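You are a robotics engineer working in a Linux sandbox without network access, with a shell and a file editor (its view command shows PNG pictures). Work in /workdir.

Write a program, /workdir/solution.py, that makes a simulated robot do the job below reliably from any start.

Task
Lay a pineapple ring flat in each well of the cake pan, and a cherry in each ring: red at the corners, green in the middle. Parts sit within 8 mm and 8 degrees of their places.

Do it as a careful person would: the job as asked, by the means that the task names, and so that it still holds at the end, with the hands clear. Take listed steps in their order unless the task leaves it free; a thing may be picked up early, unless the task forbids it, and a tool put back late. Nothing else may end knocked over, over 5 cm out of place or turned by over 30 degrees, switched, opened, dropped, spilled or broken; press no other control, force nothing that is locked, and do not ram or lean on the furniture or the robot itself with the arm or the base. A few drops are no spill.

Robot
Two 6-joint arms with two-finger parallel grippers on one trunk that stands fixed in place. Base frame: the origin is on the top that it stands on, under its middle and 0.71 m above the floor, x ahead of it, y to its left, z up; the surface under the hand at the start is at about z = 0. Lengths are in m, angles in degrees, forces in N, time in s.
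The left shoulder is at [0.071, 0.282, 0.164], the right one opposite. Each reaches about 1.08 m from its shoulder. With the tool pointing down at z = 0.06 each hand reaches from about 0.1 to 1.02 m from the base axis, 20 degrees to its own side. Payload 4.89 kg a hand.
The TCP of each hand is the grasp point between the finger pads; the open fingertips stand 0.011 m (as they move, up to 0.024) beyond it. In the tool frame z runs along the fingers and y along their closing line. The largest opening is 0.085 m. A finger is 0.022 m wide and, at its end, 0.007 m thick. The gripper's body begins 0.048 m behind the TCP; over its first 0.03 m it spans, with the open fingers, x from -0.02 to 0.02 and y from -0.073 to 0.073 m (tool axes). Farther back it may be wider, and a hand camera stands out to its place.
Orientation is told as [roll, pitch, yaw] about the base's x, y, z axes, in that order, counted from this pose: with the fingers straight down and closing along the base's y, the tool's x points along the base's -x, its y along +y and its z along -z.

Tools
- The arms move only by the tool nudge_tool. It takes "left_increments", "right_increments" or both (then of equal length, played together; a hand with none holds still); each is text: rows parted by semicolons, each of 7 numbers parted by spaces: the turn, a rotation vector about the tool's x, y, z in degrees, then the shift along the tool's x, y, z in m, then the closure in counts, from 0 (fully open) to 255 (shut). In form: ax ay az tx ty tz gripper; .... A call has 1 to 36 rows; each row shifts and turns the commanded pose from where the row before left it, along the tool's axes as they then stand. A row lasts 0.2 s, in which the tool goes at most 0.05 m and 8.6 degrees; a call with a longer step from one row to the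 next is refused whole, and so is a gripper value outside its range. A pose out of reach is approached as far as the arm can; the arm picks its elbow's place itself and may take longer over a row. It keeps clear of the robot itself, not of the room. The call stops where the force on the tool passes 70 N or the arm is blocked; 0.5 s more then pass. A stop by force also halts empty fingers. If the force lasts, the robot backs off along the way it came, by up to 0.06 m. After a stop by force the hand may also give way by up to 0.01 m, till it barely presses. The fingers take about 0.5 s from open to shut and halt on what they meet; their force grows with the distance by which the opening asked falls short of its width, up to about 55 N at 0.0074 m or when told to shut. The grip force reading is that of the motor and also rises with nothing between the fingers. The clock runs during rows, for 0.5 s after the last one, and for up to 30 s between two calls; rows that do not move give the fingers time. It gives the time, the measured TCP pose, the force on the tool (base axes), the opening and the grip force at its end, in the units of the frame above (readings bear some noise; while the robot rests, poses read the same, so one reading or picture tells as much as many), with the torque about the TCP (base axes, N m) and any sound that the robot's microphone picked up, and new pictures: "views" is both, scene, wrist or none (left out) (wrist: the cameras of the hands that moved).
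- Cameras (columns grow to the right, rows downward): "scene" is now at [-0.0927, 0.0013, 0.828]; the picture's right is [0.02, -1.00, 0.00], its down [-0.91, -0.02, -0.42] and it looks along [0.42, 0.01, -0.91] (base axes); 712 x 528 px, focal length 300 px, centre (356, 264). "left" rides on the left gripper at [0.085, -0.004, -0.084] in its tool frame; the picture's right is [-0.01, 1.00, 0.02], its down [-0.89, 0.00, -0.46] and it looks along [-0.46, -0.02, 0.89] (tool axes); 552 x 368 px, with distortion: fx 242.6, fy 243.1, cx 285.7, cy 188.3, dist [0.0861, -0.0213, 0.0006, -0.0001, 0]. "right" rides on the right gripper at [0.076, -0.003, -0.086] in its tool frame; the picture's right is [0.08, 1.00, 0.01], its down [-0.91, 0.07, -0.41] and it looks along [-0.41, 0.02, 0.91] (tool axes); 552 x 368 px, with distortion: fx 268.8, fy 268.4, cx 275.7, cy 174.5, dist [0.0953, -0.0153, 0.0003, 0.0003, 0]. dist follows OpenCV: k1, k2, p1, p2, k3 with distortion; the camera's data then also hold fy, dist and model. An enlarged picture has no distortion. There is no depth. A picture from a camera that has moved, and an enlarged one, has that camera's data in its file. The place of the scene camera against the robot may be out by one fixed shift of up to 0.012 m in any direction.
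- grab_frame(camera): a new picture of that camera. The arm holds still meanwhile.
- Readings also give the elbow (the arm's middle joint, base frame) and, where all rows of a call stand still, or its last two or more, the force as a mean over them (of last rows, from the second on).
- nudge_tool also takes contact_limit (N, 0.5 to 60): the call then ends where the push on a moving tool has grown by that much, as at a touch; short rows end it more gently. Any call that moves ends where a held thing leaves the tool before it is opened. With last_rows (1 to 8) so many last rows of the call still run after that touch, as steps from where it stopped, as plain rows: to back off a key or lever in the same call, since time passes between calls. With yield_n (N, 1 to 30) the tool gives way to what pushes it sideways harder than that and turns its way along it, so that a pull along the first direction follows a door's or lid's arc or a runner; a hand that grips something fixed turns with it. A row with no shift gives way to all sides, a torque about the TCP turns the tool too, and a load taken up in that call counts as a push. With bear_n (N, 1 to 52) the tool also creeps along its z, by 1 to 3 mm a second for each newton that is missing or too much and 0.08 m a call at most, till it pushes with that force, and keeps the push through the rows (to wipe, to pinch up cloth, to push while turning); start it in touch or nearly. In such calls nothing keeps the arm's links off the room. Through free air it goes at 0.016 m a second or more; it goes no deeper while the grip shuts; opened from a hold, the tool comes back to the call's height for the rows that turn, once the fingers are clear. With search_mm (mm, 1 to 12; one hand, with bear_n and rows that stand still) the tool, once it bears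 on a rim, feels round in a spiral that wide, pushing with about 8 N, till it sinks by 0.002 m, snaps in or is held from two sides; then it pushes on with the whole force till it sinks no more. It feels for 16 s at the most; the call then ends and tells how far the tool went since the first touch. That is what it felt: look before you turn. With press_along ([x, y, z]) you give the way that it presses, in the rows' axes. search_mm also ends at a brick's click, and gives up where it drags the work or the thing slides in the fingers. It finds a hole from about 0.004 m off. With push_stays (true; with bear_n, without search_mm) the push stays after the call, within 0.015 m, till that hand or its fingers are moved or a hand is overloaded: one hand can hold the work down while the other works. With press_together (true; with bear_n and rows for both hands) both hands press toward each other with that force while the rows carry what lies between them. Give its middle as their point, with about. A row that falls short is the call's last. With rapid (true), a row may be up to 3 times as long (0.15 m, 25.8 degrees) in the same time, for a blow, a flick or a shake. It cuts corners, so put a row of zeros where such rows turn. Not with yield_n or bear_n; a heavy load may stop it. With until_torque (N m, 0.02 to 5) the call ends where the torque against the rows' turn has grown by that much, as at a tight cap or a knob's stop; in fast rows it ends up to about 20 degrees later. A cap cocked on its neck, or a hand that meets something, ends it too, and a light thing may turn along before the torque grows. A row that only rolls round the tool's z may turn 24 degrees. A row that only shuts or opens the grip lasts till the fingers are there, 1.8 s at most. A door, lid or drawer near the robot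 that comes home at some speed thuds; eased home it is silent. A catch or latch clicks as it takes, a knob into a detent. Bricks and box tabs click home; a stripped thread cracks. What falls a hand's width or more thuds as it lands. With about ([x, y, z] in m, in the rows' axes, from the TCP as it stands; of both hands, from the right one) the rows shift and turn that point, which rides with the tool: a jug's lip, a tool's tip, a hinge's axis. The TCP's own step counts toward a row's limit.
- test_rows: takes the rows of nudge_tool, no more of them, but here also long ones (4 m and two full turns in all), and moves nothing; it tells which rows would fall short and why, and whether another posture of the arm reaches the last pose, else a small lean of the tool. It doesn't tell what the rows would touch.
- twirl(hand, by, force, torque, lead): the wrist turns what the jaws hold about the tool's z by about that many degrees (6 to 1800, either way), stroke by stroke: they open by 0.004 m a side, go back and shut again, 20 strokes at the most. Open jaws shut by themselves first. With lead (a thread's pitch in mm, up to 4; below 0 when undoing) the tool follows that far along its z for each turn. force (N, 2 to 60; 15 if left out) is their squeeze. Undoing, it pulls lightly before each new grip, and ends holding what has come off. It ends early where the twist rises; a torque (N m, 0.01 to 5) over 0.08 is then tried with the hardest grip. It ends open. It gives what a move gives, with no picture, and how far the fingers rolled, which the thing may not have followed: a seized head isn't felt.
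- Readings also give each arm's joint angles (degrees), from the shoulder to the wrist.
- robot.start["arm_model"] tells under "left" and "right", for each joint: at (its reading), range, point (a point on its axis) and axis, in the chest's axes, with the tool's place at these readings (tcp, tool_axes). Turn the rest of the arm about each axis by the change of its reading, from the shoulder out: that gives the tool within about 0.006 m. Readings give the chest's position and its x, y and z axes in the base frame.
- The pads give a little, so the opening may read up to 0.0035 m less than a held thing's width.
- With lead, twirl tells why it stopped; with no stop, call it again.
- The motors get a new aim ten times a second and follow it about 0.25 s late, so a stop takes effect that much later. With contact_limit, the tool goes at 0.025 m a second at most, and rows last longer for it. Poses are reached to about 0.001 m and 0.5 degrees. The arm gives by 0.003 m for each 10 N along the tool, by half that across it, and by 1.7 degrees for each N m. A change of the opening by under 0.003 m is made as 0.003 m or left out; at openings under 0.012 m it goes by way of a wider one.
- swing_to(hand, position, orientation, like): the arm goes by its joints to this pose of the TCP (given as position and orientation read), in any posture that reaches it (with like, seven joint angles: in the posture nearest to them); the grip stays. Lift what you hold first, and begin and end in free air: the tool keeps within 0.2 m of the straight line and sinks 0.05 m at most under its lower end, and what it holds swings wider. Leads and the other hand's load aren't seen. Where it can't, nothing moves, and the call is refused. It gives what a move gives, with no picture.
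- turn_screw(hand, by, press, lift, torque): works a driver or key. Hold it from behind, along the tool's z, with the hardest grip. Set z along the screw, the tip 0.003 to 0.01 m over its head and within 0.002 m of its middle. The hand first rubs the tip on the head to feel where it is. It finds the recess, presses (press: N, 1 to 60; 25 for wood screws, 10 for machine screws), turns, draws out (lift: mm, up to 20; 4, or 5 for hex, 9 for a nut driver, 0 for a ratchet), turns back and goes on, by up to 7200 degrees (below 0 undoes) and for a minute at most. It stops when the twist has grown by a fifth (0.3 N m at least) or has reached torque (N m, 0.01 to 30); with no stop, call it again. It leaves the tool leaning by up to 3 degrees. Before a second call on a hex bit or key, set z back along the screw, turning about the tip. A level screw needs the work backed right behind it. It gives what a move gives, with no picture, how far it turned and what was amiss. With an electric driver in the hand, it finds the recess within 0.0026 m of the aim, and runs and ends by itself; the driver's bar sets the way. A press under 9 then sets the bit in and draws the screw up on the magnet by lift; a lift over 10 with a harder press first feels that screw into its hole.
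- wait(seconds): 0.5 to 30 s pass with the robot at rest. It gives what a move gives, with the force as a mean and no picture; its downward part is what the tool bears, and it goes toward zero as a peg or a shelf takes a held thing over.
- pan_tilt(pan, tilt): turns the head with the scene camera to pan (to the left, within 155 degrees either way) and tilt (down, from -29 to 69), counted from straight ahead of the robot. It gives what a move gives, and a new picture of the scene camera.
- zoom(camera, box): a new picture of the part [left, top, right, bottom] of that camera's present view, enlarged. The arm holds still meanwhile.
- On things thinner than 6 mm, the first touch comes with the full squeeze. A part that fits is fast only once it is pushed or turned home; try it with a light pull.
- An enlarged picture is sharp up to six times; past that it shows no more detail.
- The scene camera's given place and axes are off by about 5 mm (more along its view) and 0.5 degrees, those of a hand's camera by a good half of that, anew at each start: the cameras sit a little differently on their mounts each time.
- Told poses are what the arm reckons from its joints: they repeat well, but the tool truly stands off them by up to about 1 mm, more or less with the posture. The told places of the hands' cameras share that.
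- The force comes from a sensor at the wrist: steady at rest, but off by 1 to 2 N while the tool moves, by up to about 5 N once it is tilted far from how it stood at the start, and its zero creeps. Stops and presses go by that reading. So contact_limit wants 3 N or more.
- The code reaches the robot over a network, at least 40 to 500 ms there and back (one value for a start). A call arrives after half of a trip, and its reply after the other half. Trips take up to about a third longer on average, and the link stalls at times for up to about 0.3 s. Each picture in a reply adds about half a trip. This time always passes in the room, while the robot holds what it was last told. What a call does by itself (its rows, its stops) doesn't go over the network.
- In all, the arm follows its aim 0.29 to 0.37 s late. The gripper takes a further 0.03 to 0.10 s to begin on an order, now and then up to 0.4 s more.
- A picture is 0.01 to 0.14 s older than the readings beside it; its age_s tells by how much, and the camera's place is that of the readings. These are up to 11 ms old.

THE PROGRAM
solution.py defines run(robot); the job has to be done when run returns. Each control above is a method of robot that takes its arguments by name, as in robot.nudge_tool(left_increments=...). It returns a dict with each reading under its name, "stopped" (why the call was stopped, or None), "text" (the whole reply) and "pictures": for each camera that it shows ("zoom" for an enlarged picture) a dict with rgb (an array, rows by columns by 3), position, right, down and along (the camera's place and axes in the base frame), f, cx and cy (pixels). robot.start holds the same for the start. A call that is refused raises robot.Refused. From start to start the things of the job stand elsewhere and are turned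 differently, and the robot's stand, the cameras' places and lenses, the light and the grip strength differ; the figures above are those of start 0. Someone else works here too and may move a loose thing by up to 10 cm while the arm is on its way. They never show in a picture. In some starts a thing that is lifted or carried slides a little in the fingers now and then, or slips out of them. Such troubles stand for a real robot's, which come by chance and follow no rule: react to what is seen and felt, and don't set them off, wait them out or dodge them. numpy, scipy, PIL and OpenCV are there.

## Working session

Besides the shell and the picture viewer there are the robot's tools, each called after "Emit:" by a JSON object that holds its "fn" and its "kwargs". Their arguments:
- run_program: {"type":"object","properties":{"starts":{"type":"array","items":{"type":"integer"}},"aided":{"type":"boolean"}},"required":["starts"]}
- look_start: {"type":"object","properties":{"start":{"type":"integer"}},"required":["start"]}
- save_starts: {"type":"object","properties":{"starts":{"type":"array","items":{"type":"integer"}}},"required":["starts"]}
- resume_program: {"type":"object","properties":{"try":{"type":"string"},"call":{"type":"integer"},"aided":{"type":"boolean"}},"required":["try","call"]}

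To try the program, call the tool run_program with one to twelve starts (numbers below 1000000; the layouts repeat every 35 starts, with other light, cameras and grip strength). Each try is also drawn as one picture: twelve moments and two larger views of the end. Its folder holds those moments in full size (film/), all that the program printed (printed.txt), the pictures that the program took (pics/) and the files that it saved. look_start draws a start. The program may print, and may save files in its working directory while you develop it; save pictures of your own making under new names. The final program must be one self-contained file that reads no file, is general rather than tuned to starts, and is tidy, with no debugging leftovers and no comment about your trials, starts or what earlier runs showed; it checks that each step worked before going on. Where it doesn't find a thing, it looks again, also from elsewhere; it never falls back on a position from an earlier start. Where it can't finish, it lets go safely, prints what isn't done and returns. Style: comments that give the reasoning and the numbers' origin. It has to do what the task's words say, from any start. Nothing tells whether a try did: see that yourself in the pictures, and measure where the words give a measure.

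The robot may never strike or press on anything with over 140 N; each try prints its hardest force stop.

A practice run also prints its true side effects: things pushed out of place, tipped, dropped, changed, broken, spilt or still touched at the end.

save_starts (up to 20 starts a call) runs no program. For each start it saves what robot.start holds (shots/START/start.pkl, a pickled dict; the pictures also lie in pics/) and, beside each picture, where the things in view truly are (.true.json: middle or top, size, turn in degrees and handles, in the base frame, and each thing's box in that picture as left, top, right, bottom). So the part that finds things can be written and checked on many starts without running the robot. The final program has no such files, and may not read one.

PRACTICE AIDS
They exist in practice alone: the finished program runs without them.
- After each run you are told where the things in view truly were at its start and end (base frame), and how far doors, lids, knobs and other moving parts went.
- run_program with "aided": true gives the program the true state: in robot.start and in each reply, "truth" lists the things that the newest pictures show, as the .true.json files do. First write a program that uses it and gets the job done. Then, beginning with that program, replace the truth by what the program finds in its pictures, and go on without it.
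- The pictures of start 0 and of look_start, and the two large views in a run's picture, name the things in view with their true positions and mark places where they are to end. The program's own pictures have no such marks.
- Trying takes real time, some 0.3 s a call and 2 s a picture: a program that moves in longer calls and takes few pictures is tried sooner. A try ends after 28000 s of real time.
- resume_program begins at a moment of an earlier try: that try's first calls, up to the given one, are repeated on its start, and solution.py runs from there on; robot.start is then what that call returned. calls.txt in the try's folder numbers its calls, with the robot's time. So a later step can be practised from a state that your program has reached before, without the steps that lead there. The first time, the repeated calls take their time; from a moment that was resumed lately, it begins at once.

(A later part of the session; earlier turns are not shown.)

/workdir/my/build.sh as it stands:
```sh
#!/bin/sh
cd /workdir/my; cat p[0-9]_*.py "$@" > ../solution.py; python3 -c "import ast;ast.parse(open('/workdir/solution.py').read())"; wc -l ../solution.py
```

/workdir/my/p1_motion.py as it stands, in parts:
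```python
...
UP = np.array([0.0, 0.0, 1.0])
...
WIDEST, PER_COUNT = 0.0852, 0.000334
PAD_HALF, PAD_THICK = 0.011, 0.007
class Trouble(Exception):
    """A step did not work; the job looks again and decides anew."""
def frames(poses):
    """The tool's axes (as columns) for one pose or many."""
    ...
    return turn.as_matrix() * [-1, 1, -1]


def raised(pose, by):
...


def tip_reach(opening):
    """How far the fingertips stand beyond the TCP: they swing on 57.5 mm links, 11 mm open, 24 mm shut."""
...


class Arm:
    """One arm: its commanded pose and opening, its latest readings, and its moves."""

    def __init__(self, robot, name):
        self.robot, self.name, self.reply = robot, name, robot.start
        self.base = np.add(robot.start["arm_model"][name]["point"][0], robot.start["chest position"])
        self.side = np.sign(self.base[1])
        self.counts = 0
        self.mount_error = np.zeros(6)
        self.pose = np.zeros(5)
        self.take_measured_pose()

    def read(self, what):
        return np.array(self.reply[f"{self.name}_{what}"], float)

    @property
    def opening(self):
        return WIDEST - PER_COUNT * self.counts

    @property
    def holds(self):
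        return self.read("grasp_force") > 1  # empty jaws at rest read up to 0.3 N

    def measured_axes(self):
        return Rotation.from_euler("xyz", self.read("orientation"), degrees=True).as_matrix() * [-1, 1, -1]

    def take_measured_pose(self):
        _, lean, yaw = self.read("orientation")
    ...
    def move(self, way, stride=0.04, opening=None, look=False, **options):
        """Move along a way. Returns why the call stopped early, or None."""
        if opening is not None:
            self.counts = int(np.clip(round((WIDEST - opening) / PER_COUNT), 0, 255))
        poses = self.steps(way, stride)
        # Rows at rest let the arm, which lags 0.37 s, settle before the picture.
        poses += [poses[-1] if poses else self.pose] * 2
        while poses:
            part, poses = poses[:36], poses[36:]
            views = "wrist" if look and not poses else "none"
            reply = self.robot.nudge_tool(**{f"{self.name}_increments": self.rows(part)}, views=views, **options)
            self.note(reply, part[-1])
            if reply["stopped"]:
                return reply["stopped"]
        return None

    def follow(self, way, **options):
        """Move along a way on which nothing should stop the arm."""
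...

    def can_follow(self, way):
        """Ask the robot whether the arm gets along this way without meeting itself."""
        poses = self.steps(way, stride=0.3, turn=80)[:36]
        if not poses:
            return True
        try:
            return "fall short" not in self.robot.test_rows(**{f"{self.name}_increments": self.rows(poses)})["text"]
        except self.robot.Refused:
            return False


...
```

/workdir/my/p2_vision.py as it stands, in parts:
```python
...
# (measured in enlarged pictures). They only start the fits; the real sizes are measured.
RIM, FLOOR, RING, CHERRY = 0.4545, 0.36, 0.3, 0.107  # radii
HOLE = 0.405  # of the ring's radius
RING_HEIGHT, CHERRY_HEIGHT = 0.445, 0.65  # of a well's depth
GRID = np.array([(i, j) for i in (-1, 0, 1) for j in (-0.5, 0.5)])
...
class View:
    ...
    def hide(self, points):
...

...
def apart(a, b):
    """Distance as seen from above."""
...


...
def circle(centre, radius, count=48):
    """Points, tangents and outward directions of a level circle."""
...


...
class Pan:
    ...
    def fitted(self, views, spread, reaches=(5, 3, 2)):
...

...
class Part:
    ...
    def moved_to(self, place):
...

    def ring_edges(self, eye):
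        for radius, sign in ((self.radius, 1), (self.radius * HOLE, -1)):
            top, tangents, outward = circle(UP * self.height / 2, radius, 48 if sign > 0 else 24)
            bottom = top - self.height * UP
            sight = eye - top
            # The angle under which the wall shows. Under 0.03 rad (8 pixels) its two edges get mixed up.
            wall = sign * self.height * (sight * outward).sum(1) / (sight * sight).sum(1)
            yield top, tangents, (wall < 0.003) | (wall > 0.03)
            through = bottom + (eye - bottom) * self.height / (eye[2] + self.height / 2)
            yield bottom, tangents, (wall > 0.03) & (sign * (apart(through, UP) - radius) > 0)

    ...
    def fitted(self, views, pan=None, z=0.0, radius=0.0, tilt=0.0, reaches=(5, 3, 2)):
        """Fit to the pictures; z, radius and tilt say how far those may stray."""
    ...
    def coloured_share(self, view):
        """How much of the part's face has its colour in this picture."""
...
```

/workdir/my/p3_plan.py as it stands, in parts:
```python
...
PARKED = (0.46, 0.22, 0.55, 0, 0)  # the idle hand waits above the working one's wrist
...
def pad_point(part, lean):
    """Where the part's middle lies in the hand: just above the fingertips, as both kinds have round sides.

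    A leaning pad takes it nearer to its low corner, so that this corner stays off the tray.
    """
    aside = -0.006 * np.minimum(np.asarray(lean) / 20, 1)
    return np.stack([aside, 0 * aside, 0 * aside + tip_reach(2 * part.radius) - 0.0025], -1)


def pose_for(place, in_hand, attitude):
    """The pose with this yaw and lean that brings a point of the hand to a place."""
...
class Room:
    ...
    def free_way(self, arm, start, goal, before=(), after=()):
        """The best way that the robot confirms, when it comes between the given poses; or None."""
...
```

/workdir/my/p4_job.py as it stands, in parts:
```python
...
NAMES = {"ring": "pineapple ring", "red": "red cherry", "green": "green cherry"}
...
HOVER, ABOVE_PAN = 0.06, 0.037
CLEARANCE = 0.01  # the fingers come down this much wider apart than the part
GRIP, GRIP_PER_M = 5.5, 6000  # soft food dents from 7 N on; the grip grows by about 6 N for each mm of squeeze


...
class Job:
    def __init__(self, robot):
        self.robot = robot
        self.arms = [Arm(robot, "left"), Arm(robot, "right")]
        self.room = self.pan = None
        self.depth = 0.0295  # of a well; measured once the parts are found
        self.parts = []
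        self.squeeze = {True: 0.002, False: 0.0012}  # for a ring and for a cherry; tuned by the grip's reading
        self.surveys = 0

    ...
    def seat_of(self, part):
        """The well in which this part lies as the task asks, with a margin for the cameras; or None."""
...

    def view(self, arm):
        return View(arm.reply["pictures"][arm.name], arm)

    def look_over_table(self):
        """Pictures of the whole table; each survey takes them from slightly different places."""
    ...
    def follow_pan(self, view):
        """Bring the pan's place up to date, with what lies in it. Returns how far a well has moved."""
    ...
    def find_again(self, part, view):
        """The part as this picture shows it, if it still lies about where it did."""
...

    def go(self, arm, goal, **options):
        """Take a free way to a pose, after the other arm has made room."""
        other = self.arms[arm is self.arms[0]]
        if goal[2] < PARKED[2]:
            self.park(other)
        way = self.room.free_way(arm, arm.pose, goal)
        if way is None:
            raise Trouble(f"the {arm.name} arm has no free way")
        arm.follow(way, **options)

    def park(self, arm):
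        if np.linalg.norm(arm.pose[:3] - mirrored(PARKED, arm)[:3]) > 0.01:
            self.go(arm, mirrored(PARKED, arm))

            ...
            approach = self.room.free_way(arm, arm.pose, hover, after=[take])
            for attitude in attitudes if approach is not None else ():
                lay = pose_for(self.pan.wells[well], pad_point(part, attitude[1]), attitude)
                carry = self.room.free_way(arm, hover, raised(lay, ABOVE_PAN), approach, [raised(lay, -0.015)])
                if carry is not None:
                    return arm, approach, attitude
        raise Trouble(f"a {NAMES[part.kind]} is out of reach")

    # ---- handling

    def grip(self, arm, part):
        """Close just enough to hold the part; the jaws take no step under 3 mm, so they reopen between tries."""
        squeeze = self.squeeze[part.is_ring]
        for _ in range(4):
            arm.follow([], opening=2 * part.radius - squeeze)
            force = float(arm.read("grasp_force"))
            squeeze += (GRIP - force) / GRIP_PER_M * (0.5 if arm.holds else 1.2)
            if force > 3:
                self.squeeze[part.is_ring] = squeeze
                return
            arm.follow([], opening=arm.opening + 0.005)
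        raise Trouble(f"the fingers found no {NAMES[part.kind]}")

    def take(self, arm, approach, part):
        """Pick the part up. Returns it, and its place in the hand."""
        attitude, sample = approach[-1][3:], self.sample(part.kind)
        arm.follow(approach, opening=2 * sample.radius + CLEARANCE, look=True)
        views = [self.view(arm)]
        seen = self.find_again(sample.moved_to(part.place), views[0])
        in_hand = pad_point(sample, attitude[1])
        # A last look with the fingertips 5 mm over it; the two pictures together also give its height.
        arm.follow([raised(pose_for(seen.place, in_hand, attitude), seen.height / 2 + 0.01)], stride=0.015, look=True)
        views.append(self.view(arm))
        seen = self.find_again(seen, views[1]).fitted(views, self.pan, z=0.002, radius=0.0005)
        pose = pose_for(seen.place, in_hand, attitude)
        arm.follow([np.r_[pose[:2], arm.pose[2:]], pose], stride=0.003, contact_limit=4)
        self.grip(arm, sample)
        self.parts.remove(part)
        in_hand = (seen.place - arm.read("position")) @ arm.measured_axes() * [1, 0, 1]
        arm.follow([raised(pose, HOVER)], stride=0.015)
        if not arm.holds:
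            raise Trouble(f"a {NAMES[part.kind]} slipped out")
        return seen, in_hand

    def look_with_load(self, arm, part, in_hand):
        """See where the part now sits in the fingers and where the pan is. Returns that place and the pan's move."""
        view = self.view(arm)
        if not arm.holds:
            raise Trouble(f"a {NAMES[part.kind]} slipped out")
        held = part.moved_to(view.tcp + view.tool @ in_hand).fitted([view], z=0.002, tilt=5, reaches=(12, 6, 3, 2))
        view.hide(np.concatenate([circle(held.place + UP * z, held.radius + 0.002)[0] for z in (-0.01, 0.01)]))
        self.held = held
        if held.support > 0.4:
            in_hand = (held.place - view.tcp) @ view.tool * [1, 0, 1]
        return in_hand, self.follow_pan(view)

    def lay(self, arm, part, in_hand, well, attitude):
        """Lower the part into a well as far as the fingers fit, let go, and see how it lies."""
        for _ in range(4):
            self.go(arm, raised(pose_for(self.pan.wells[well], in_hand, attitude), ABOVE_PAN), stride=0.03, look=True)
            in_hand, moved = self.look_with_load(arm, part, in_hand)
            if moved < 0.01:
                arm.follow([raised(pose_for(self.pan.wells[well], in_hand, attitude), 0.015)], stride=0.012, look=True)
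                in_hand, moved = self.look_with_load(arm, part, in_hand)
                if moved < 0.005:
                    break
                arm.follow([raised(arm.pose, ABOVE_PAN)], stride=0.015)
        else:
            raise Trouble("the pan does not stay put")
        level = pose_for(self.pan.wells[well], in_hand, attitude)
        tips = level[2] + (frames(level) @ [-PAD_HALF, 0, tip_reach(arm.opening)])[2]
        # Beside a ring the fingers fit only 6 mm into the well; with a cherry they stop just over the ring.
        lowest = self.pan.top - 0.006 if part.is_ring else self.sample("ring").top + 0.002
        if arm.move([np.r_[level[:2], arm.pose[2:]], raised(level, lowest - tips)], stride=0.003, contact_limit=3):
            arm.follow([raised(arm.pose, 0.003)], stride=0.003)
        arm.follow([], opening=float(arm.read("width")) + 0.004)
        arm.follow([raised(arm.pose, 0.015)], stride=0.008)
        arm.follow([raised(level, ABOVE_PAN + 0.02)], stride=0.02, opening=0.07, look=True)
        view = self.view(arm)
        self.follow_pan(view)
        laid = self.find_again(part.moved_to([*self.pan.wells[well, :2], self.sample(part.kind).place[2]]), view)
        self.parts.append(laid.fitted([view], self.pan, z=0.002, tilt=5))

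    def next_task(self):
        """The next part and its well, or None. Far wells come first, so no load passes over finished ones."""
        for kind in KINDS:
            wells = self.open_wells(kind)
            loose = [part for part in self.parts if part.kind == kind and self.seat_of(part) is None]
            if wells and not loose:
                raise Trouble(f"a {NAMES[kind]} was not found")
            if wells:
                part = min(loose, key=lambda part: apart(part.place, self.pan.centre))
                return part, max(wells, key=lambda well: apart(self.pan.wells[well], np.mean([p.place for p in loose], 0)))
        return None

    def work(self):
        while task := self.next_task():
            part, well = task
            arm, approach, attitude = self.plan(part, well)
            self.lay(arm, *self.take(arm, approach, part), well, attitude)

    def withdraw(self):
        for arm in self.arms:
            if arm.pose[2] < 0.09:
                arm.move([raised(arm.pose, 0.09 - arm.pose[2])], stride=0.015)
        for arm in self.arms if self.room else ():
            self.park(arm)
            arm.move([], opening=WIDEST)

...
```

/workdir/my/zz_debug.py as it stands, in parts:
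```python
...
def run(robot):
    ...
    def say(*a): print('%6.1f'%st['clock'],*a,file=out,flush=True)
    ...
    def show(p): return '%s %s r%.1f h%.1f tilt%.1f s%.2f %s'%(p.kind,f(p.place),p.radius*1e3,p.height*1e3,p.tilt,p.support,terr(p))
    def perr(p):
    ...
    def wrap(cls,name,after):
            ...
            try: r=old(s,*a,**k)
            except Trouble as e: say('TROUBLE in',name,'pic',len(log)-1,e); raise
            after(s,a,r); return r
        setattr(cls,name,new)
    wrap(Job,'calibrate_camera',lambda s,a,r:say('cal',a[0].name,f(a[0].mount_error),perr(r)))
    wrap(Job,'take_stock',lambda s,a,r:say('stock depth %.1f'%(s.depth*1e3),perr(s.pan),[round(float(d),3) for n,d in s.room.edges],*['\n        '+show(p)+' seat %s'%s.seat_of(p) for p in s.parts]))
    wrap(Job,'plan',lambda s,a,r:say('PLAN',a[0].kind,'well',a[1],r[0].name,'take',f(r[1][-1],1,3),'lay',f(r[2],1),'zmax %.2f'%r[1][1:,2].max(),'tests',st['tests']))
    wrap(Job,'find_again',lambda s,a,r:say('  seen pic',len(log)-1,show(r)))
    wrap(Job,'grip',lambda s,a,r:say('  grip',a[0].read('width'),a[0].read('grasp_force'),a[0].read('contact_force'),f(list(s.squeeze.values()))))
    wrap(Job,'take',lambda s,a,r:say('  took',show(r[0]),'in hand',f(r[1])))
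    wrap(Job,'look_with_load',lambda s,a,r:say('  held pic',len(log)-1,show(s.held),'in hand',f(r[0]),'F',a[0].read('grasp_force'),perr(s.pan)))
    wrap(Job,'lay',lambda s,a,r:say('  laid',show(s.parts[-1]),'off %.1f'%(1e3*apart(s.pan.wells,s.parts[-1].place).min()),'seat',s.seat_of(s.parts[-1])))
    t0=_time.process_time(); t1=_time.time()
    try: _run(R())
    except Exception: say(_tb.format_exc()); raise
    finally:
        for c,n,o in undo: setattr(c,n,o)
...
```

```bash
cd /workdir/my; python3 - <<'EOF'
import re
def sub(f,a,b):
    s=open(f).read(); assert s.count(a)==1,(f,a,s.count(a)); open(f,'w').write(s.replace(a,b))
# motion
sub('p1_motion.py','''    @property
    def holds(self):
        return self.read("grasp_force") > 1  # empty jaws at rest read up to 0.3 N

''','')
sub('p1_motion.py','''class Arm:
''','''def counts_for(opening):
    return int(np.clip(round((WIDEST - opening) / PER_COUNT), 0, 255))


class Arm:
''')
sub('p1_motion.py','''            self.counts = int(np.clip(round((WIDEST - opening) / PER_COUNT), 0, 255))
''','''            self.counts = counts_for(opening)
''')
sub('p1_motion.py','''    def can_follow(self, way):''','''    def pinch(self, opening, run_up):
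        """Close to this opening from one that is wider by run_up, as the jaws make no step under 3 mm.

        Returns the grip's reading.
        """
        self.counts = counts_for(opening)
        rows = [f"0 0 0 0 0 0 {counts}" for counts in [counts_for(opening + run_up)] * 2 + [self.counts] * 2]
        self.reply = self.robot.nudge_tool(**{f"{self.name}_increments": "; ".join(rows)})
        if self.reply["stopped"]:
            self.move([])
        return float(self.read("grasp_force"))

    def can_follow(self, way):''')
# vision
sub('p2_vision.py','''0.4545, 0.36, 0.3, 0.107  # radii
HOLE = 0.405  # of the ring's radius
''','''0.4545, 0.36, 0.306, 0.107  # radii
HOLE = 0.415  # of the ring's radius
''')
sub('p2_vision.py','''        for radius, sign in ((self.radius, 1), (self.radius * HOLE, -1)):
            top, tangents, outward = circle(UP * self.height / 2, radius, 48 if sign > 0 else 24)
            bottom = top - self.height * UP
''','''        height = 0.78 * self.height  # its edges are rounded, so they show a little inside its faces
        for radius, sign in ((self.radius, 1), (self.radius * HOLE, -1)):
            top, tangents, outward = circle(UP * height / 2, radius, 48 if sign > 0 else 24)
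            bottom = top - height * UP
''')
sub('p2_vision.py','wall = sign * self.height * (sight','wall = sign * height * (sight')
sub('p2_vision.py','(eye - bottom) * self.height / (eye[2] + self.height / 2)','(eye - bottom) * height / (eye[2] + height / 2)')
sub('p3_plan.py','''    """Where the part's middle lies in the hand: just above the fingertips, as both kinds have round sides.

    A leaning pad takes it nearer to its low corner, so that this corner stays off the tray.
    """''','''    """Where the part's middle lies in the hand, with the fingertips 3.5 mm over the tray.

    Both kinds have round sides, so the pads must reach under their middle. A leaning pad takes the part
    nearer to its low corner, so that this corner stays off the tray.
    """''')
sub('p3_plan.py','tip_reach(2 * part.radius) - 0.0025]','tip_reach(2 * part.radius) + 0.0035 - part.height / 2]')

s=open('p4_job.py').read()
a=s.index('    # ---- handling'); b=s.index('    def next_task')
s=s[:a]+'''    # ---- handling

    def grip(self, arm, part):
        """Close little by little until the pads just bear on the part: a cherry bursts 1.2 mm further on."""
        width = 2 * max(self.sample(part.kind).radius, part.radius) + 0.0005
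        step, least = (2 * PER_COUNT, 1.5) if part.is_ring else (PER_COUNT, 0.55)  # empty jaws read up to 0.4 N
        for opening in np.arange(width, 0.88 * width - 0.001, -step):
            if arm.pinch(opening, CLEARANCE) > least * (1 + 0.7 * self.losses):
                return
        raise Trouble(f"the fingers found no {NAMES[part.kind]}")

    def take(self, arm, approach, part):
        """Pick the part up. Returns it, and its place in the hand."""
        attitude, sample = approach[-1][3:], self.sample(part.kind)
        arm.follow(approach, opening=2 * sample.radius + CLEARANCE, look=True)
        views = [self.view(arm)]
        seen = self.find_again(sample.moved_to(part.place), views[0])
        in_hand = pad_point(sample, attitude[1])
        # A last look with the fingertips 5 mm over it; the two pictures together also give its height.
        arm.follow([raised(pose_for(seen.place, in_hand, attitude), seen.height + 0.002)], stride=0.015, look=True)
        views.append(self.view(arm))
        seen = self.find_again(seen, views[1]).fitted(views, self.pan, z=0.002, radius=0.0005)
        pose = pose_for(seen.place, in_hand, attitude)
        arm.follow([np.r_[pose[:2], arm.pose[2:]], pose], stride=0.003, contact_limit=4)
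        self.grip(arm, seen)
        self.parts.remove(part)
        in_hand = (seen.place - arm.read("position")) @ arm.measured_axes() * [1, 0, 1]
        self.carry(arm, seen, in_hand, raised(pose, HOVER), 0.012)
        return seen, in_hand

    def see_load(self, view, part, in_hand):
        """The part as it now sits in the fingers."""
        held = part.moved_to(view.tcp + view.tool @ in_hand).fitted([view], z=0.002, tilt=5, reaches=(12, 6, 3, 2))
        self.held = held, held.coloured_share(view)
        if view.arm.read("grasp_force") < 1 and (held.support < 0.35 or held.coloured_share(view) < 0.6):
            self.losses += 1
            raise Trouble(f"a {NAMES[part.kind]} slipped out")
        return held

    def carry(self, arm, part, in_hand, goal, stride):
        """Move with the part, and see at the end that it came along. Returns the picture and the part in it.

        So light a grip is sometimes taken for a loss, which stops the arm; the picture decides.
        """
        for _ in range(8):
            stopped = arm.move(self.way_to(arm, goal) if apart(arm.pose, goal) > 0.015 else [goal], stride, look=True)
            view = self.view(arm)
            held = self.see_load(view, part, in_hand)
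            if not stopped:
                return view, held
            if "left the tool" not in stopped:
                break
        raise Trouble(stopped)

    def lay(self, arm, part, in_hand, well, attitude):
        """Lower the part into a well as far as the fingers fit, let go, and see how it lies."""
        heights = [ABOVE_PAN, 0.015]
        for _ in range(8):
            goal = raised(pose_for(self.target(part, well), in_hand, attitude), heights[0])
            view, held = self.carry(arm, part, in_hand, goal, 0.03 if len(heights) > 1 else 0.012)
            if held.support > 0.4:
                in_hand = (held.place - view.tcp) @ view.tool * [1, 0, 1]
            view.hide(np.concatenate([circle(held.place + UP * z, held.radius + 0.002)[0] for z in (-0.01, 0.01)]))
            heights = heights[1:] if self.follow_pan(view) < 0.005 else [ABOVE_PAN, 0.015]
            if not heights:
                break
        else:
            raise Trouble("the pan does not stay put")
        level = pose_for(self.target(part, well), in_hand, attitude)
        tips = level[2] + (frames(level) @ [-PAD_HALF, 0, tip_reach(arm.opening)])[2]
        # Beside a ring the fingers fit only 6 mm into the well; with a cherry they stop just over the ring.
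        lowest = self.pan.top - 0.006 if part.is_ring else self.sample("ring").top + 0.002
        for _ in range(4):
            stopped = arm.move([np.r_[level[:2], arm.pose[2:]], raised(level, lowest - tips)], stride=0.003, contact_limit=3)
            if not stopped or "left the tool" not in stopped:
                break
        if stopped:
            arm.move([raised(arm.pose, 0.003)], stride=0.003)
        arm.move([], opening=arm.opening + 0.004)
        arm.follow([raised(arm.pose, 0.015)], stride=0.008)
        arm.follow([raised(level, ABOVE_PAN + 0.02)], stride=0.02, opening=0.07, look=True)
        self.losses = 0
        view = self.view(arm)
        self.follow_pan(view)
        laid = self.find_again(part.moved_to([*self.target(part, well)[:2], self.sample(part.kind).place[2]]), view)
        self.parts.append(laid.fitted([view], self.pan, z=0.002, tilt=5))

    def target(self, part, well):
        """Where the part goes in, at the height of the pan's top: the well's middle, or its ring's hole."""
        rings = [ring for ring in self.parts if ring.is_ring and self.seat_of(ring) == well]
        return np.r_[rings[0].place[:2], self.pan.top] if rings and not part.is_ring else self.pan.wells[well]

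'''+s[b:]
s=s.replace('''GRIP, GRIP_PER_M = 5.5, 6000  # soft food dents from 7 N on; the grip grows by about 6 N for each mm of squeeze
''','')
s=s.replace('''        self.squeeze = {True: 0.002, False: 0.0012}  # for a ring and for a cherry; tuned by the grip's reading
''','''        self.losses = 0  # of the part in hand; each one makes the next grip firmer
''')
s=s.replace('''    def view(self, arm):
''','''    def view(self, arm):
        if arm.name not in arm.reply["pictures"]:
            arm.move([], look=True)
''')
a=s.index('    def go(self, arm, goal'); b=s.index('    def park(')
s=s[:a]+'''    def way_to(self, arm, goal):
        """A free way to a pose, after the other arm has made room."""
        if goal[2] < PARKED[2]:
            self.park(self.arms[arm is self.arms[0]])
        way = self.room.free_way(arm, arm.pose, goal)
        if way is None:
            raise Trouble(f"the {arm.name} arm has no free way")
        return way

    def go(self, arm, goal, **options):
        arm.follow(self.way_to(arm, goal), **options)

'''+s[b:]
s=s.replace("for _ in range(4):\n        try:","for _ in range(8):\n        try:")
open('p4_job.py','w').write(s)

s=open('zz_debug.py').read()
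s=s.replace("""a[0].read('contact_force'),f(list(s.squeeze.values()))))""","""a[0].read('contact_force'),st.pop('pinch',None)))
    wrap(Arm,'pinch',lambda s,a,r:st.setdefault('pinch',[]).append('%.1f:%.1f'%(s.opening*1e3,r)))""")
s=s.replace("""wrap(Job,'look_with_load',lambda s,a,r:say('  held pic',len(log)-1,show(s.held),'in hand',f(r[0]),'F',a[0].read('grasp_force'),perr(s.pan)))""",
"""wrap(Job,'see_load',lambda s,a,r:say('  held pic',len(log)-1,show(r),'col %.2f'%r.coloured_share(a[0]),'in hand',f((r.place-a[0].tcp)@a[0].tool),'F',a[0].arm.read('grasp_force')))
    wrap(Job,'follow_pan',lambda s,a,r:say('     moved %.1f'%(r*1e3),perr(s.pan)))""")
open('zz_debug.py','w').write(s)
EOF
./build.sh zz_debug.py
```

```text
1181 ../solution.py
```

Emit:
{"fn": "run_program", "kwargs": {"starts": [0,70,3,9,19,25,2,7], "aided": true}}

```text
start 0: the program ran to its end; ended at 776 s after 318 calls; force stops 0; side effects: none; picture: runs/016_start0/film.png
truly, at the start (base frame, m): grey cake pan middle [0.281, 0.027, 0.016], turned -83.0 degrees; pineapple ring middle [0.216, 0.424, 0.01], turned 95.0 degrees; pineapple ring middle [0.224, 0.33, 0.01], turned 142.0 degrees; pineapple ring middle [0.3, 0.431, 0.01], turned -171.0 degrees; pineapple ring middle [0.308, 0.338, 0.01], turned -124.0 degrees; pineapple ring middle [0.383, 0.439, 0.01], turned -77.0 degrees; pineapple ring middle [0.392, 0.345, 0.01], turned -30.0 degrees; red cherry middle [0.284, -0.345, 0.013], turned -78.0 degrees; green cherry middle [0.239, -0.212, 0.013], turned -114.0 degrees; red cherry middle [0.28, -0.245, 0.013], turned -29.0 degrees; red cherry middle [0.323, -0.251, 0.013], turned 83.0 degrees; green cherry middle [0.208, -0.28, 0.013], turned 21.0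 degrees; red cherry middle [0.234, -0.307, 0.013], turned -95.0 degrees; lid middle [0.542, 0.289, 0.1], turned 101.0 degrees; tea tin middle [0.542, 0.289, 0.052], turned 101.0 degrees; cake leaflet middle [0.566, -0.074, 0.124], turned -92.0 degrees
truly, at the end (base frame, m): grey cake pan middle [0.284, 0.028, 0.016], turned -85.0 degrees; pineapple ring middle [0.334, 0.033, 0.01], turned 48.0 degrees; pineapple ring middle [0.246, -0.074, 0.01], turned 141.0 degrees; pineapple ring middle [0.226, 0.121, 0.01], turned -173.0 degrees; pineapple ring middle [0.342, -0.065, 0.01], turned -125.0 degrees; pineapple ring middle [0.325, 0.131, 0.01], turned -79.0 degrees; pineapple ring middle [0.236, 0.024, 0.01], turned -32.0 degrees; red cherry middle [0.351, 0.116, 0.027], turned 180.0 degrees; green cherry middle [0.239, -0.212, 0.013], turned -114.0 degrees; red cherry middle [0.326, 0.131, 0.013], turned -24.0 degrees; red cherry middle [0.227, 0.121, 0.013], turned 77.0 degrees; green cherry middle [0.208, -0.28, 0.013], turned 21.0 degrees; red cherry middle [0.343, -0.064, 0.013], turned -91.0 degrees
Looking again: a red cherry is not where it was
Looking again: a red cherry was not found
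Looking again: stopped in row 12 (left hand): the force on the tool changed by as much as was asked; the commanded pose now lies on the row's line, as far along as the tool got
Looking again: stopped in row 11 (left hand): the force on the tool changed by as much as was asked; the commanded pose now lies on the row's line, as far along as the tool got
Looking again: stopped in row 12 (left hand): the force on the tool changed by as much as was asked; the commanded pose now lies on the row's line, as far along as the tool got
Looking again: stopped in row 12 (left hand): the force on the tool changed by as much as was asked; the commanded pose now lies on the row's line, as far along as the tool got
Looking again: stopped in row 9 (left hand): the force on the tool changed by as much as was asked; the commanded pose now lies on the row's line, as far along as the tool got
Looking again: stopped in row 12 (left hand): the force on the tool changed by as much as was asked; the commanded pose now lies on the row's line, as far along as the tool got

start 70: the program ran to its end; ended at 799 s after 333 calls; force stops 0; side effects: none; picture: runs/016_start70/film.png
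truly, at the start (base frame, m): grey cake pan middle [0.281, 0.027, 0.016], turned -83.0 degrees; pineapple ring middle [0.216, 0.424, 0.01], turned 95.0 degrees; pineapple ring middle [0.224, 0.33, 0.01], turned 142.0 degrees; pineapple ring middle [0.3, 0.431, 0.01], turned -171.0 degrees; pineapple ring middle [0.308, 0.338, 0.01], turned -124.0 degrees; pineapple ring middle [0.383, 0.439, 0.01], turned -77.0 degrees; pineapple ring middle [0.392, 0.345, 0.01], turned -30.0 degrees; red cherry middle [0.284, -0.345, 0.013], turned -78.0 degrees; green cherry middle [0.239, -0.212, 0.013], turned -114.0 degrees; red cherry middle [0.28, -0.245, 0.013], turned -29.0 degrees; red cherry middle [0.323, -0.251, 0.013], turned 83.0 degrees; green cherry middle [0.208, -0.28, 0.013], turned 21.0 degrees; red cherry middle [0.234, -0.307, 0.013], turned -95.0 degrees; cake leaflet middle [0.568, -0.074, 0.124], turned -92.0 degrees; lid middle [0.542, 0.289, 0.1], turned 101.0 degrees; lid middle [0.534, 0.532, 0.1], turned -94.0 degrees
truly, at the end (base frame, m): grey cake pan middle [0.282, 0.026, 0.016], turned -83.0 degrees; pineapple ring middle [0.33, 0.032, 0.01], turned 94.0 degrees; pineapple ring middle [0.245, -0.076, 0.01], turned 142.0 degrees; pineapple ring middle [0.22, 0.119, 0.01], turned -172.0 degrees; pineapple ring middle [0.342, -0.065, 0.01], turned -124.0 degrees; pineapple ring middle [0.315, 0.134, 0.01], turned -83.0 degrees; pineapple ring middle [0.234, 0.021, 0.01], turned -31.0 degrees; red cherry middle [0.312, 0.12, 0.028], turned -61.0 degrees; green cherry middle [0.239, -0.212, 0.013], turned -114.0 degrees; red cherry middle [0.317, 0.135, 0.013], turned -23.0 degrees; red cherry middle [0.336, 0.106, 0.021], turned -18.0 degrees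; green cherry middle [0.208, -0.28, 0.013], turned 21.0 degrees; red cherry middle [0.221, 0.121, 0.013], turned -93.0 degrees
Looking again: a red cherry is not where it was
Looking again: a red cherry is not where it was
Looking again: stopped in row 13 (left hand): the force on the tool changed by as much as was asked; the commanded pose now lies on the row's line, as far along as the tool got
Looking again: stopped in row 7 (left hand): the force on the tool changed by as much as was asked; the commanded pose now lies on the row's line, as far along as the tool got
Looking again: stopped in row 13 (left hand): the force on the tool changed by as much as was asked; the commanded pose now lies on the row's line, as far along as the tool got
Looking again: stopped in row 8 (left hand): the force on the tool changed by as much as was asked; the commanded pose now lies on the row's line, as far along as the tool got
Looking again: stopped in row 8 (left hand): the force on the tool changed by as much as was asked; the commanded pose now lies on the row's line, as far along as the tool got
Looking again: stopped in row 8 (left hand): the force on the tool changed by as much as was asked; the commanded pose now lies on the row's line, as far along as the tool got

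start 3: the program ran to its end; ended at 876 s after 308 calls; force stops 0; side effects: none; picture: runs/016_start3/film.png
truly, at the start (base frame, m): grey cake pan middle [0.243, -0.016, 0.005], turned -161.0 degrees; pineapple ring middle [0.066, 0.252, 0.001], turned 115.0 degrees; pineapple ring middle [0.103, 0.173, 0.001], turned 162.0 degrees; pineapple ring middle [0.141, 0.287, 0.001], turned -151.0 degrees; pineapple ring middle [0.178, 0.207, 0.001], turned -104.0 degrees; pineapple ring middle [0.216, 0.322, 0.001], turned -57.0 degrees; pineapple ring middle [0.253, 0.242, 0.001], turned -10.0 degrees; red cherry middle [0.277, -0.333, 0.003], turned 35.0 degrees; green cherry middle [0.203, -0.269, 0.003], turned 137.0 degrees; red cherry middle [0.306, -0.258, 0.003], turned -68.0 degrees; red cherry middle [0.338, -0.312, 0.003], turned 65.0 degrees; green cherry middle [0.226, -0.348, 0.003], turned 166.0 degrees; red cherry middle [0.244, -0.255, 0.003], turned -159.0 degrees; cake leaflet middle [0.495, 0.102, 0.125], turned -75.0 degrees; lid middle [0.333, -0.447, 0.093], turned 145.0 degrees; small steel tray middle [0.278, -0.292, -0.006], turned -63.0 degrees
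truly, at the end (base frame, m): grey cake pan middle [0.243, -0.016, 0.005], turned -161.0 degrees; pineapple ring middle [0.318, 0.059, 0.0], turned 115.0 degrees; pineapple ring middle [0.348, -0.031, 0.0], turned 137.0 degrees; pineapple ring middle [0.139, -0.002, 0.0], turned -151.0 degrees; pineapple ring middle [0.168, -0.091, 0.0], turned -101.0 degrees; pineapple ring middle [0.229, 0.028, 0.0], turned -55.0 degrees; pineapple ring middle [0.258, -0.061, 0.0], turned -11.0 degrees; red cherry middle [0.17, -0.092, 0.004], turned 9.0 degrees; green cherry middle [0.203, -0.269, 0.003], turned 137.0 degrees; red cherry middle [0.14, 0.0, 0.003], turned -69.0 degrees; red cherry middle [0.348, -0.031, 0.003], turned 100.0 degrees; green cherry middle [0.226, -0.348, 0.003], turned 166.0 degrees; red cherry middle [0.319, 0.061, 0.003], turned -179.0 degrees
Looking again: a pineapple ring slipped out
Looking again: stopped in row 6 (right hand): the force on the tool changed by as much as was asked; the commanded pose now lies on the row's line, as far along as the tool got
Looking again: a pineapple ring slipped out
Looking again: stopped in row 12 (right hand): the force on the tool changed by as much as was asked; the commanded pose now lies on the row's line, as far along as the tool got
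Looking again: a red cherry was not found
Looking again: a red cherry was not found
Looking again: a red cherry was not found
Looking again: a red cherry was not found

start 9: the program ran to its end; ended at 702 s after 282 calls; force stops 0; side effects: none; picture: runs/016_start9/film.png
truly, at the start (base frame, m): grey cake pan middle [0.368, -0.003, 0.012], turned -94.0 degrees; pineapple ring middle [0.209, 0.435, 0.006], turned 73.0 degrees; pineapple ring middle [0.181, 0.342, 0.006], turned 120.0 degrees; pineapple ring middle [0.3, 0.406, 0.006], turned 167.0 degrees; pineapple ring middle [0.272, 0.314, 0.006], turned -146.0 degrees; pineapple ring middle [0.391, 0.378, 0.006], turned -99.0 degrees; pineapple ring middle [0.363, 0.286, 0.006], turned -52.0 degrees; red cherry middle [0.405, -0.329, 0.01], turned -173.0 degrees; green cherry middle [0.286, -0.281, 0.01], turned -66.0 degrees; red cherry middle [0.337, -0.344, 0.01], turned 20.0 degrees; red cherry middle [0.365, -0.373, 0.01], turned 177.0 degrees; green cherry middle [0.251, -0.306, 0.01], turned -145.0 degrees; red cherry middle [0.343, -0.309, 0.01], turned 171.0 degrees; lid middle [0.533, 0.306, 0.094], turned 122.0 degrees; spice jar middle [0.533, 0.306, 0.048], turned 122.0 degrees; tumbler middle [0.546, -0.317, 0.044], turned -69.0 degrees
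truly, at the end (base frame, m): grey cake pan middle [0.368, -0.003, 0.012], turned -93.0 degrees; pineapple ring middle [0.322, 0.105, 0.006], turned -46.0 degrees; pineapple ring middle [0.316, 0.0, 0.006], turned 120.0 degrees; pineapple ring middle [0.428, 0.101, 0.006], turned 166.0 degrees; pineapple ring middle [0.308, -0.105, 0.006], turned -146.0 degrees; pineapple ring middle [0.421, -0.007, 0.006], turned -100.0 degrees; pineapple ring middle [0.414, -0.112, 0.006], turned -51.0 degrees; red cherry middle [0.428, 0.104, 0.011], turned -165.0 degrees; green cherry middle [0.424, -0.007, 0.01], turned -64.0 degrees; red cherry middle [0.308, -0.108, 0.01], turned 7.0 degrees; red cherry middle [0.414, -0.111, 0.009], turned -49.0 degrees; green cherry middle [0.318, 0.001, 0.01], turned -144.0 degrees; red cherry middle [0.324, 0.103, 0.01], turned 172.0 degrees
Looking again: stopped in row 5 (right hand): the force on the tool changed by as much as was asked; the commanded pose now lies on the row's line, as far along as the tool got
Looking again: stopped in row 5 (left hand): the force on the tool changed by as much as was asked; the commanded pose now lies on the row's line, as far along as the tool got

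start 19: the program ran to its end; ended at 564 s after 259 calls; force stops 0; side effects: none; picture: runs/016_start19/film.png
truly, at the start (base frame, m): grey cake pan middle [0.262, -0.075, 0.01], turned 160.0 degrees; pineapple ring middle [0.264, 0.291, 0.004], turned 95.0 degrees; pineapple ring middle [0.272, 0.198, 0.004], turned 142.0 degrees; pineapple ring middle [0.355, 0.299, 0.004], turned -171.0 degrees; pineapple ring middle [0.364, 0.206, 0.004], turned -124.0 degrees; pineapple ring middle [0.447, 0.306, 0.004], turned -77.0 degrees; pineapple ring middle [0.456, 0.214, 0.004], turned -30.0 degrees; red cherry middle [0.202, -0.387, 0.007], turned -164.0 degrees; green cherry middle [0.289, -0.455, 0.007], turned -43.0 degrees; red cherry middle [0.209, -0.471, 0.007], turned 95.0 degrees; red cherry middle [0.329, -0.43, 0.007], turned 67.0 degrees; green cherry middle [0.237, -0.386, 0.007], turned 178.0 degrees; red cherry middle [0.335, -0.373, 0.007], turned -123.0 degrees; tumbler middle [0.379, -0.602, 0.041], turned 9.0 degrees; cake leaflet middle [0.636, -0.117, 0.132], turned -92.0 degrees; small steel tray middle [0.273, -0.418, -0.003], turned -72.0 degrees
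truly, at the end (base frame, m): grey cake pan middle [0.262, -0.075, 0.01], turned 160.0 degrees; pineapple ring middle [0.375, -0.061, 0.004], turned 96.0 degrees; pineapple ring middle [0.341, -0.158, 0.004], turned 142.0 degrees; pineapple ring middle [0.185, 0.006, 0.004], turned -171.0 degrees; pineapple ring middle [0.153, -0.09, 0.004], turned -124.0 degrees; pineapple ring middle [0.281, -0.028, 0.004], turned -77.0 degrees; pineapple ring middle [0.246, -0.123, 0.004], turned -30.0 degrees; red cherry middle [0.374, -0.061, 0.008], turned -166.0 degrees; green cherry middle [0.247, -0.122, 0.008], turned -43.0 degrees; red cherry middle [0.342, -0.158, 0.008], turned 104.0 degrees; red cherry middle [0.154, -0.091, 0.008], turned 63.0 degrees; green cherry middle [0.283, -0.027, 0.008], turned 173.0 degrees; red cherry middle [0.188, 0.006, 0.008], turned -117.0 degrees
Looking again: a red cherry slipped out

start 25: the program ran to its end; ended at 647 s after 270 calls; force stops 0; side effects: none; picture: runs/016_start25/film.png
truly, at the start (base frame, m): grey cake pan middle [0.359, -0.116, 0.014], turned -170.0 degrees; pineapple ring middle [0.146, 0.222, 0.009], turned 120.0 degrees; pineapple ring middle [0.196, 0.134, 0.009], turned 167.0 degrees; pineapple ring middle [0.227, 0.268, 0.009], turned -146.0 degrees; pineapple ring middle [0.277, 0.18, 0.009], turned -99.0 degrees; pineapple ring middle [0.309, 0.315, 0.009], turned -52.0 degrees; pineapple ring middle [0.359, 0.226, 0.009], turned -5.0 degrees; red cherry middle [0.493, -0.395, 0.012], turned 120.0 degrees; green cherry middle [0.605, -0.315, 0.012], turned 35.0 degrees; red cherry middle [0.558, -0.28, 0.012], turned 64.0 degrees; red cherry middle [0.547, -0.355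, 0.012], turned 132.0 degrees; green cherry middle [0.472, -0.364, 0.012], turned 52.0 degrees; red cherry middle [0.518, -0.33, 0.012], turned 137.0 degrees; lid middle [0.672, -0.458, 0.096], turned 158.0 degrees; cake leaflet middle [0.636, 0.069, 0.134], turned -78.0 degrees; spice jar middle [0.672, -0.458, 0.05], turned 158.0 degrees
truly, at the end (base frame, m): grey cake pan middle [0.359, -0.116, 0.014], turned -170.0 degrees; pineapple ring middle [0.442, -0.053, 0.009], turned 120.0 degrees; pineapple ring middle [0.461, -0.146, 0.009], turned 167.0 degrees; pineapple ring middle [0.258, -0.086, 0.009], turned -148.0 degrees; pineapple ring middle [0.277, -0.179, 0.009], turned -99.0 degrees; pineapple ring middle [0.352, -0.07, 0.009], turned -53.0 degrees; pineapple ring middle [0.369, -0.164, 0.009], turned -5.0 degrees; red cherry middle [0.462, -0.145, 0.012], turned 114.0 degrees; green cherry middle [0.37, -0.164, 0.012], turned 36.0 degrees; red cherry middle [0.26, -0.085, 0.012], turned 59.0 degrees; red cherry middle [0.277, -0.18, 0.012], turned 125.0 degrees; green cherry middle [0.353, -0.068, 0.012], turned 53.0 degrees; red cherry middle [0.441, -0.055, 0.012], turned 133.0 degrees
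Looking again: a red cherry slipped out
Looking again: a red cherry slipped out

start 2: the program ran to its end; ended at 504 s after 225 calls; force stops 0; side effects: none; picture: runs/016_start2/film.png
truly, at the start (base frame, m): grey cake pan middle [0.219, -0.085, 0.013], turned 48.0 degrees; pineapple ring middle [0.218, 0.288, 0.008], turned 76.0 degrees; pineapple ring middle [0.197, 0.207, 0.008], turned 123.0 degrees; pineapple ring middle [0.299, 0.267, 0.008], turned 170.0 degrees; pineapple ring middle [0.279, 0.187, 0.008], turned -143.0 degrees; pineapple ring middle [0.38, 0.246, 0.008], turned -96.0 degrees; pineapple ring middle [0.36, 0.166, 0.008], turned -49.0 degrees; red cherry middle [0.237, -0.312, 0.01], turned 117.0 degrees; green cherry middle [0.292, -0.41, 0.01], turned -125.0 degrees; red cherry middle [0.207, -0.343, 0.01], turned 124.0 degrees; red cherry middle [0.271, -0.383, 0.01], turned 37.0 degrees; green cherry middle [0.303, -0.322, 0.01], turned -57.0 degrees; red cherry middle [0.332, -0.352, 0.01], turned 22.0 degrees; cake leaflet middle [0.507, -0.105, 0.126], turned -102.0 degrees; lid middle [0.614, 0.263, 0.093], turned 149.0 degrees; tea tin middle [0.614, 0.263, 0.048], turned 149.0 degrees
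truly, at the end (base frame, m): grey cake pan middle [0.219, -0.085, 0.013], turned 48.0 degrees; pineapple ring middle [0.244, 0.007, 0.008], turned 76.0 degrees; pineapple ring middle [0.252, -0.112, 0.008], turned 122.0 degrees; pineapple ring middle [0.188, -0.056, 0.008], turned 169.0 degrees; pineapple ring middle [0.194, -0.176, 0.008], turned -143.0 degrees; pineapple ring middle [0.308, -0.051, 0.008], turned -97.0 degrees; pineapple ring middle [0.132, -0.12, 0.008], turned -49.0 degrees; red cherry middle [0.244, 0.007, 0.01], turned 116.0 degrees; green cherry middle [0.254, -0.112, 0.011], turned -122.0 degrees; red cherry middle [0.309, -0.05, 0.01], turned 171.0 degrees; red cherry middle [0.195, -0.176, 0.01], turned 27.0 degrees; green cherry middle [0.189, -0.056, 0.01], turned -58.0 degrees; red cherry middle [0.133, -0.12, 0.01], turned 15.0 degrees

start 7: the program ran to its end; ended at 703 s after 280 calls; force stops 0; side effects: none; picture: runs/016_start7/film.png
truly, at the start (base frame, m): grey cake pan middle [0.301, 0.001, 0.012], turned 175.0 degrees; pineapple ring middle [0.196, 0.445, 0.007], turned 105.0 degrees; pineapple ring middle [0.224, 0.34, 0.007], turned 152.0 degrees; pineapple ring middle [0.288, 0.469, 0.007], turned -161.0 degrees; pineapple ring middle [0.315, 0.364, 0.007], turned -114.0 degrees; pineapple ring middle [0.38, 0.493, 0.007], turned -67.0 degrees; pineapple ring middle [0.407, 0.388, 0.007], turned -20.0 degrees; red cherry middle [0.369, -0.233, 0.01], turned -4.0 degrees; green cherry middle [0.377, -0.297, 0.01], turned 37.0 degrees; red cherry middle [0.298, -0.322, 0.01], turned 15.0 degrees; red cherry middle [0.31, -0.267, 0.01], turned 76.0 degrees; green cherry middle [0.254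, -0.277, 0.01], turned 46.0 degrees; red cherry middle [0.258, -0.358, 0.01], turned 80.0 degrees; cake leaflet middle [0.632, -0.029, 0.131], turned -87.0 degrees; large steel tray middle [0.302, 0.416, 0.0], turned -75.0 degrees; tumbler middle [0.585, -0.43, 0.045], turned -112.0 degrees
truly, at the end (base frame, m): grey cake pan middle [0.301, 0.001, 0.012], turned 175.0 degrees; pineapple ring middle [0.411, 0.044, 0.006], turned 44.0 degrees; pineapple ring middle [0.4, -0.059, 0.006], turned 151.0 degrees; pineapple ring middle [0.201, 0.061, 0.006], turned -163.0 degrees; pineapple ring middle [0.192, -0.041, 0.006], turned -114.0 degrees; pineapple ring middle [0.308, 0.051, 0.006], turned -53.0 degrees; pineapple ring middle [0.3, -0.05, 0.006], turned -20.0 degrees; red cherry middle [0.203, 0.062, 0.01], turned 1.0 degrees; green cherry middle [0.3, -0.049, 0.01], turned 39.0 degrees; red cherry middle [0.412, 0.045, 0.01], turned 13.0 degrees; red cherry middle [0.192, -0.042, 0.01], turned 127.0 degrees; green cherry middle [0.308, 0.053, 0.01], turned 69.0 degrees; red cherry middle [0.401, -0.057, 0.01], turned 80.0 degrees
Looking again: stopped in row 5 (left hand): the force on the tool changed by as much as was asked; the commanded pose now lies on the row's line, as far along as the tool got
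Looking again: a red cherry is not where it was
```

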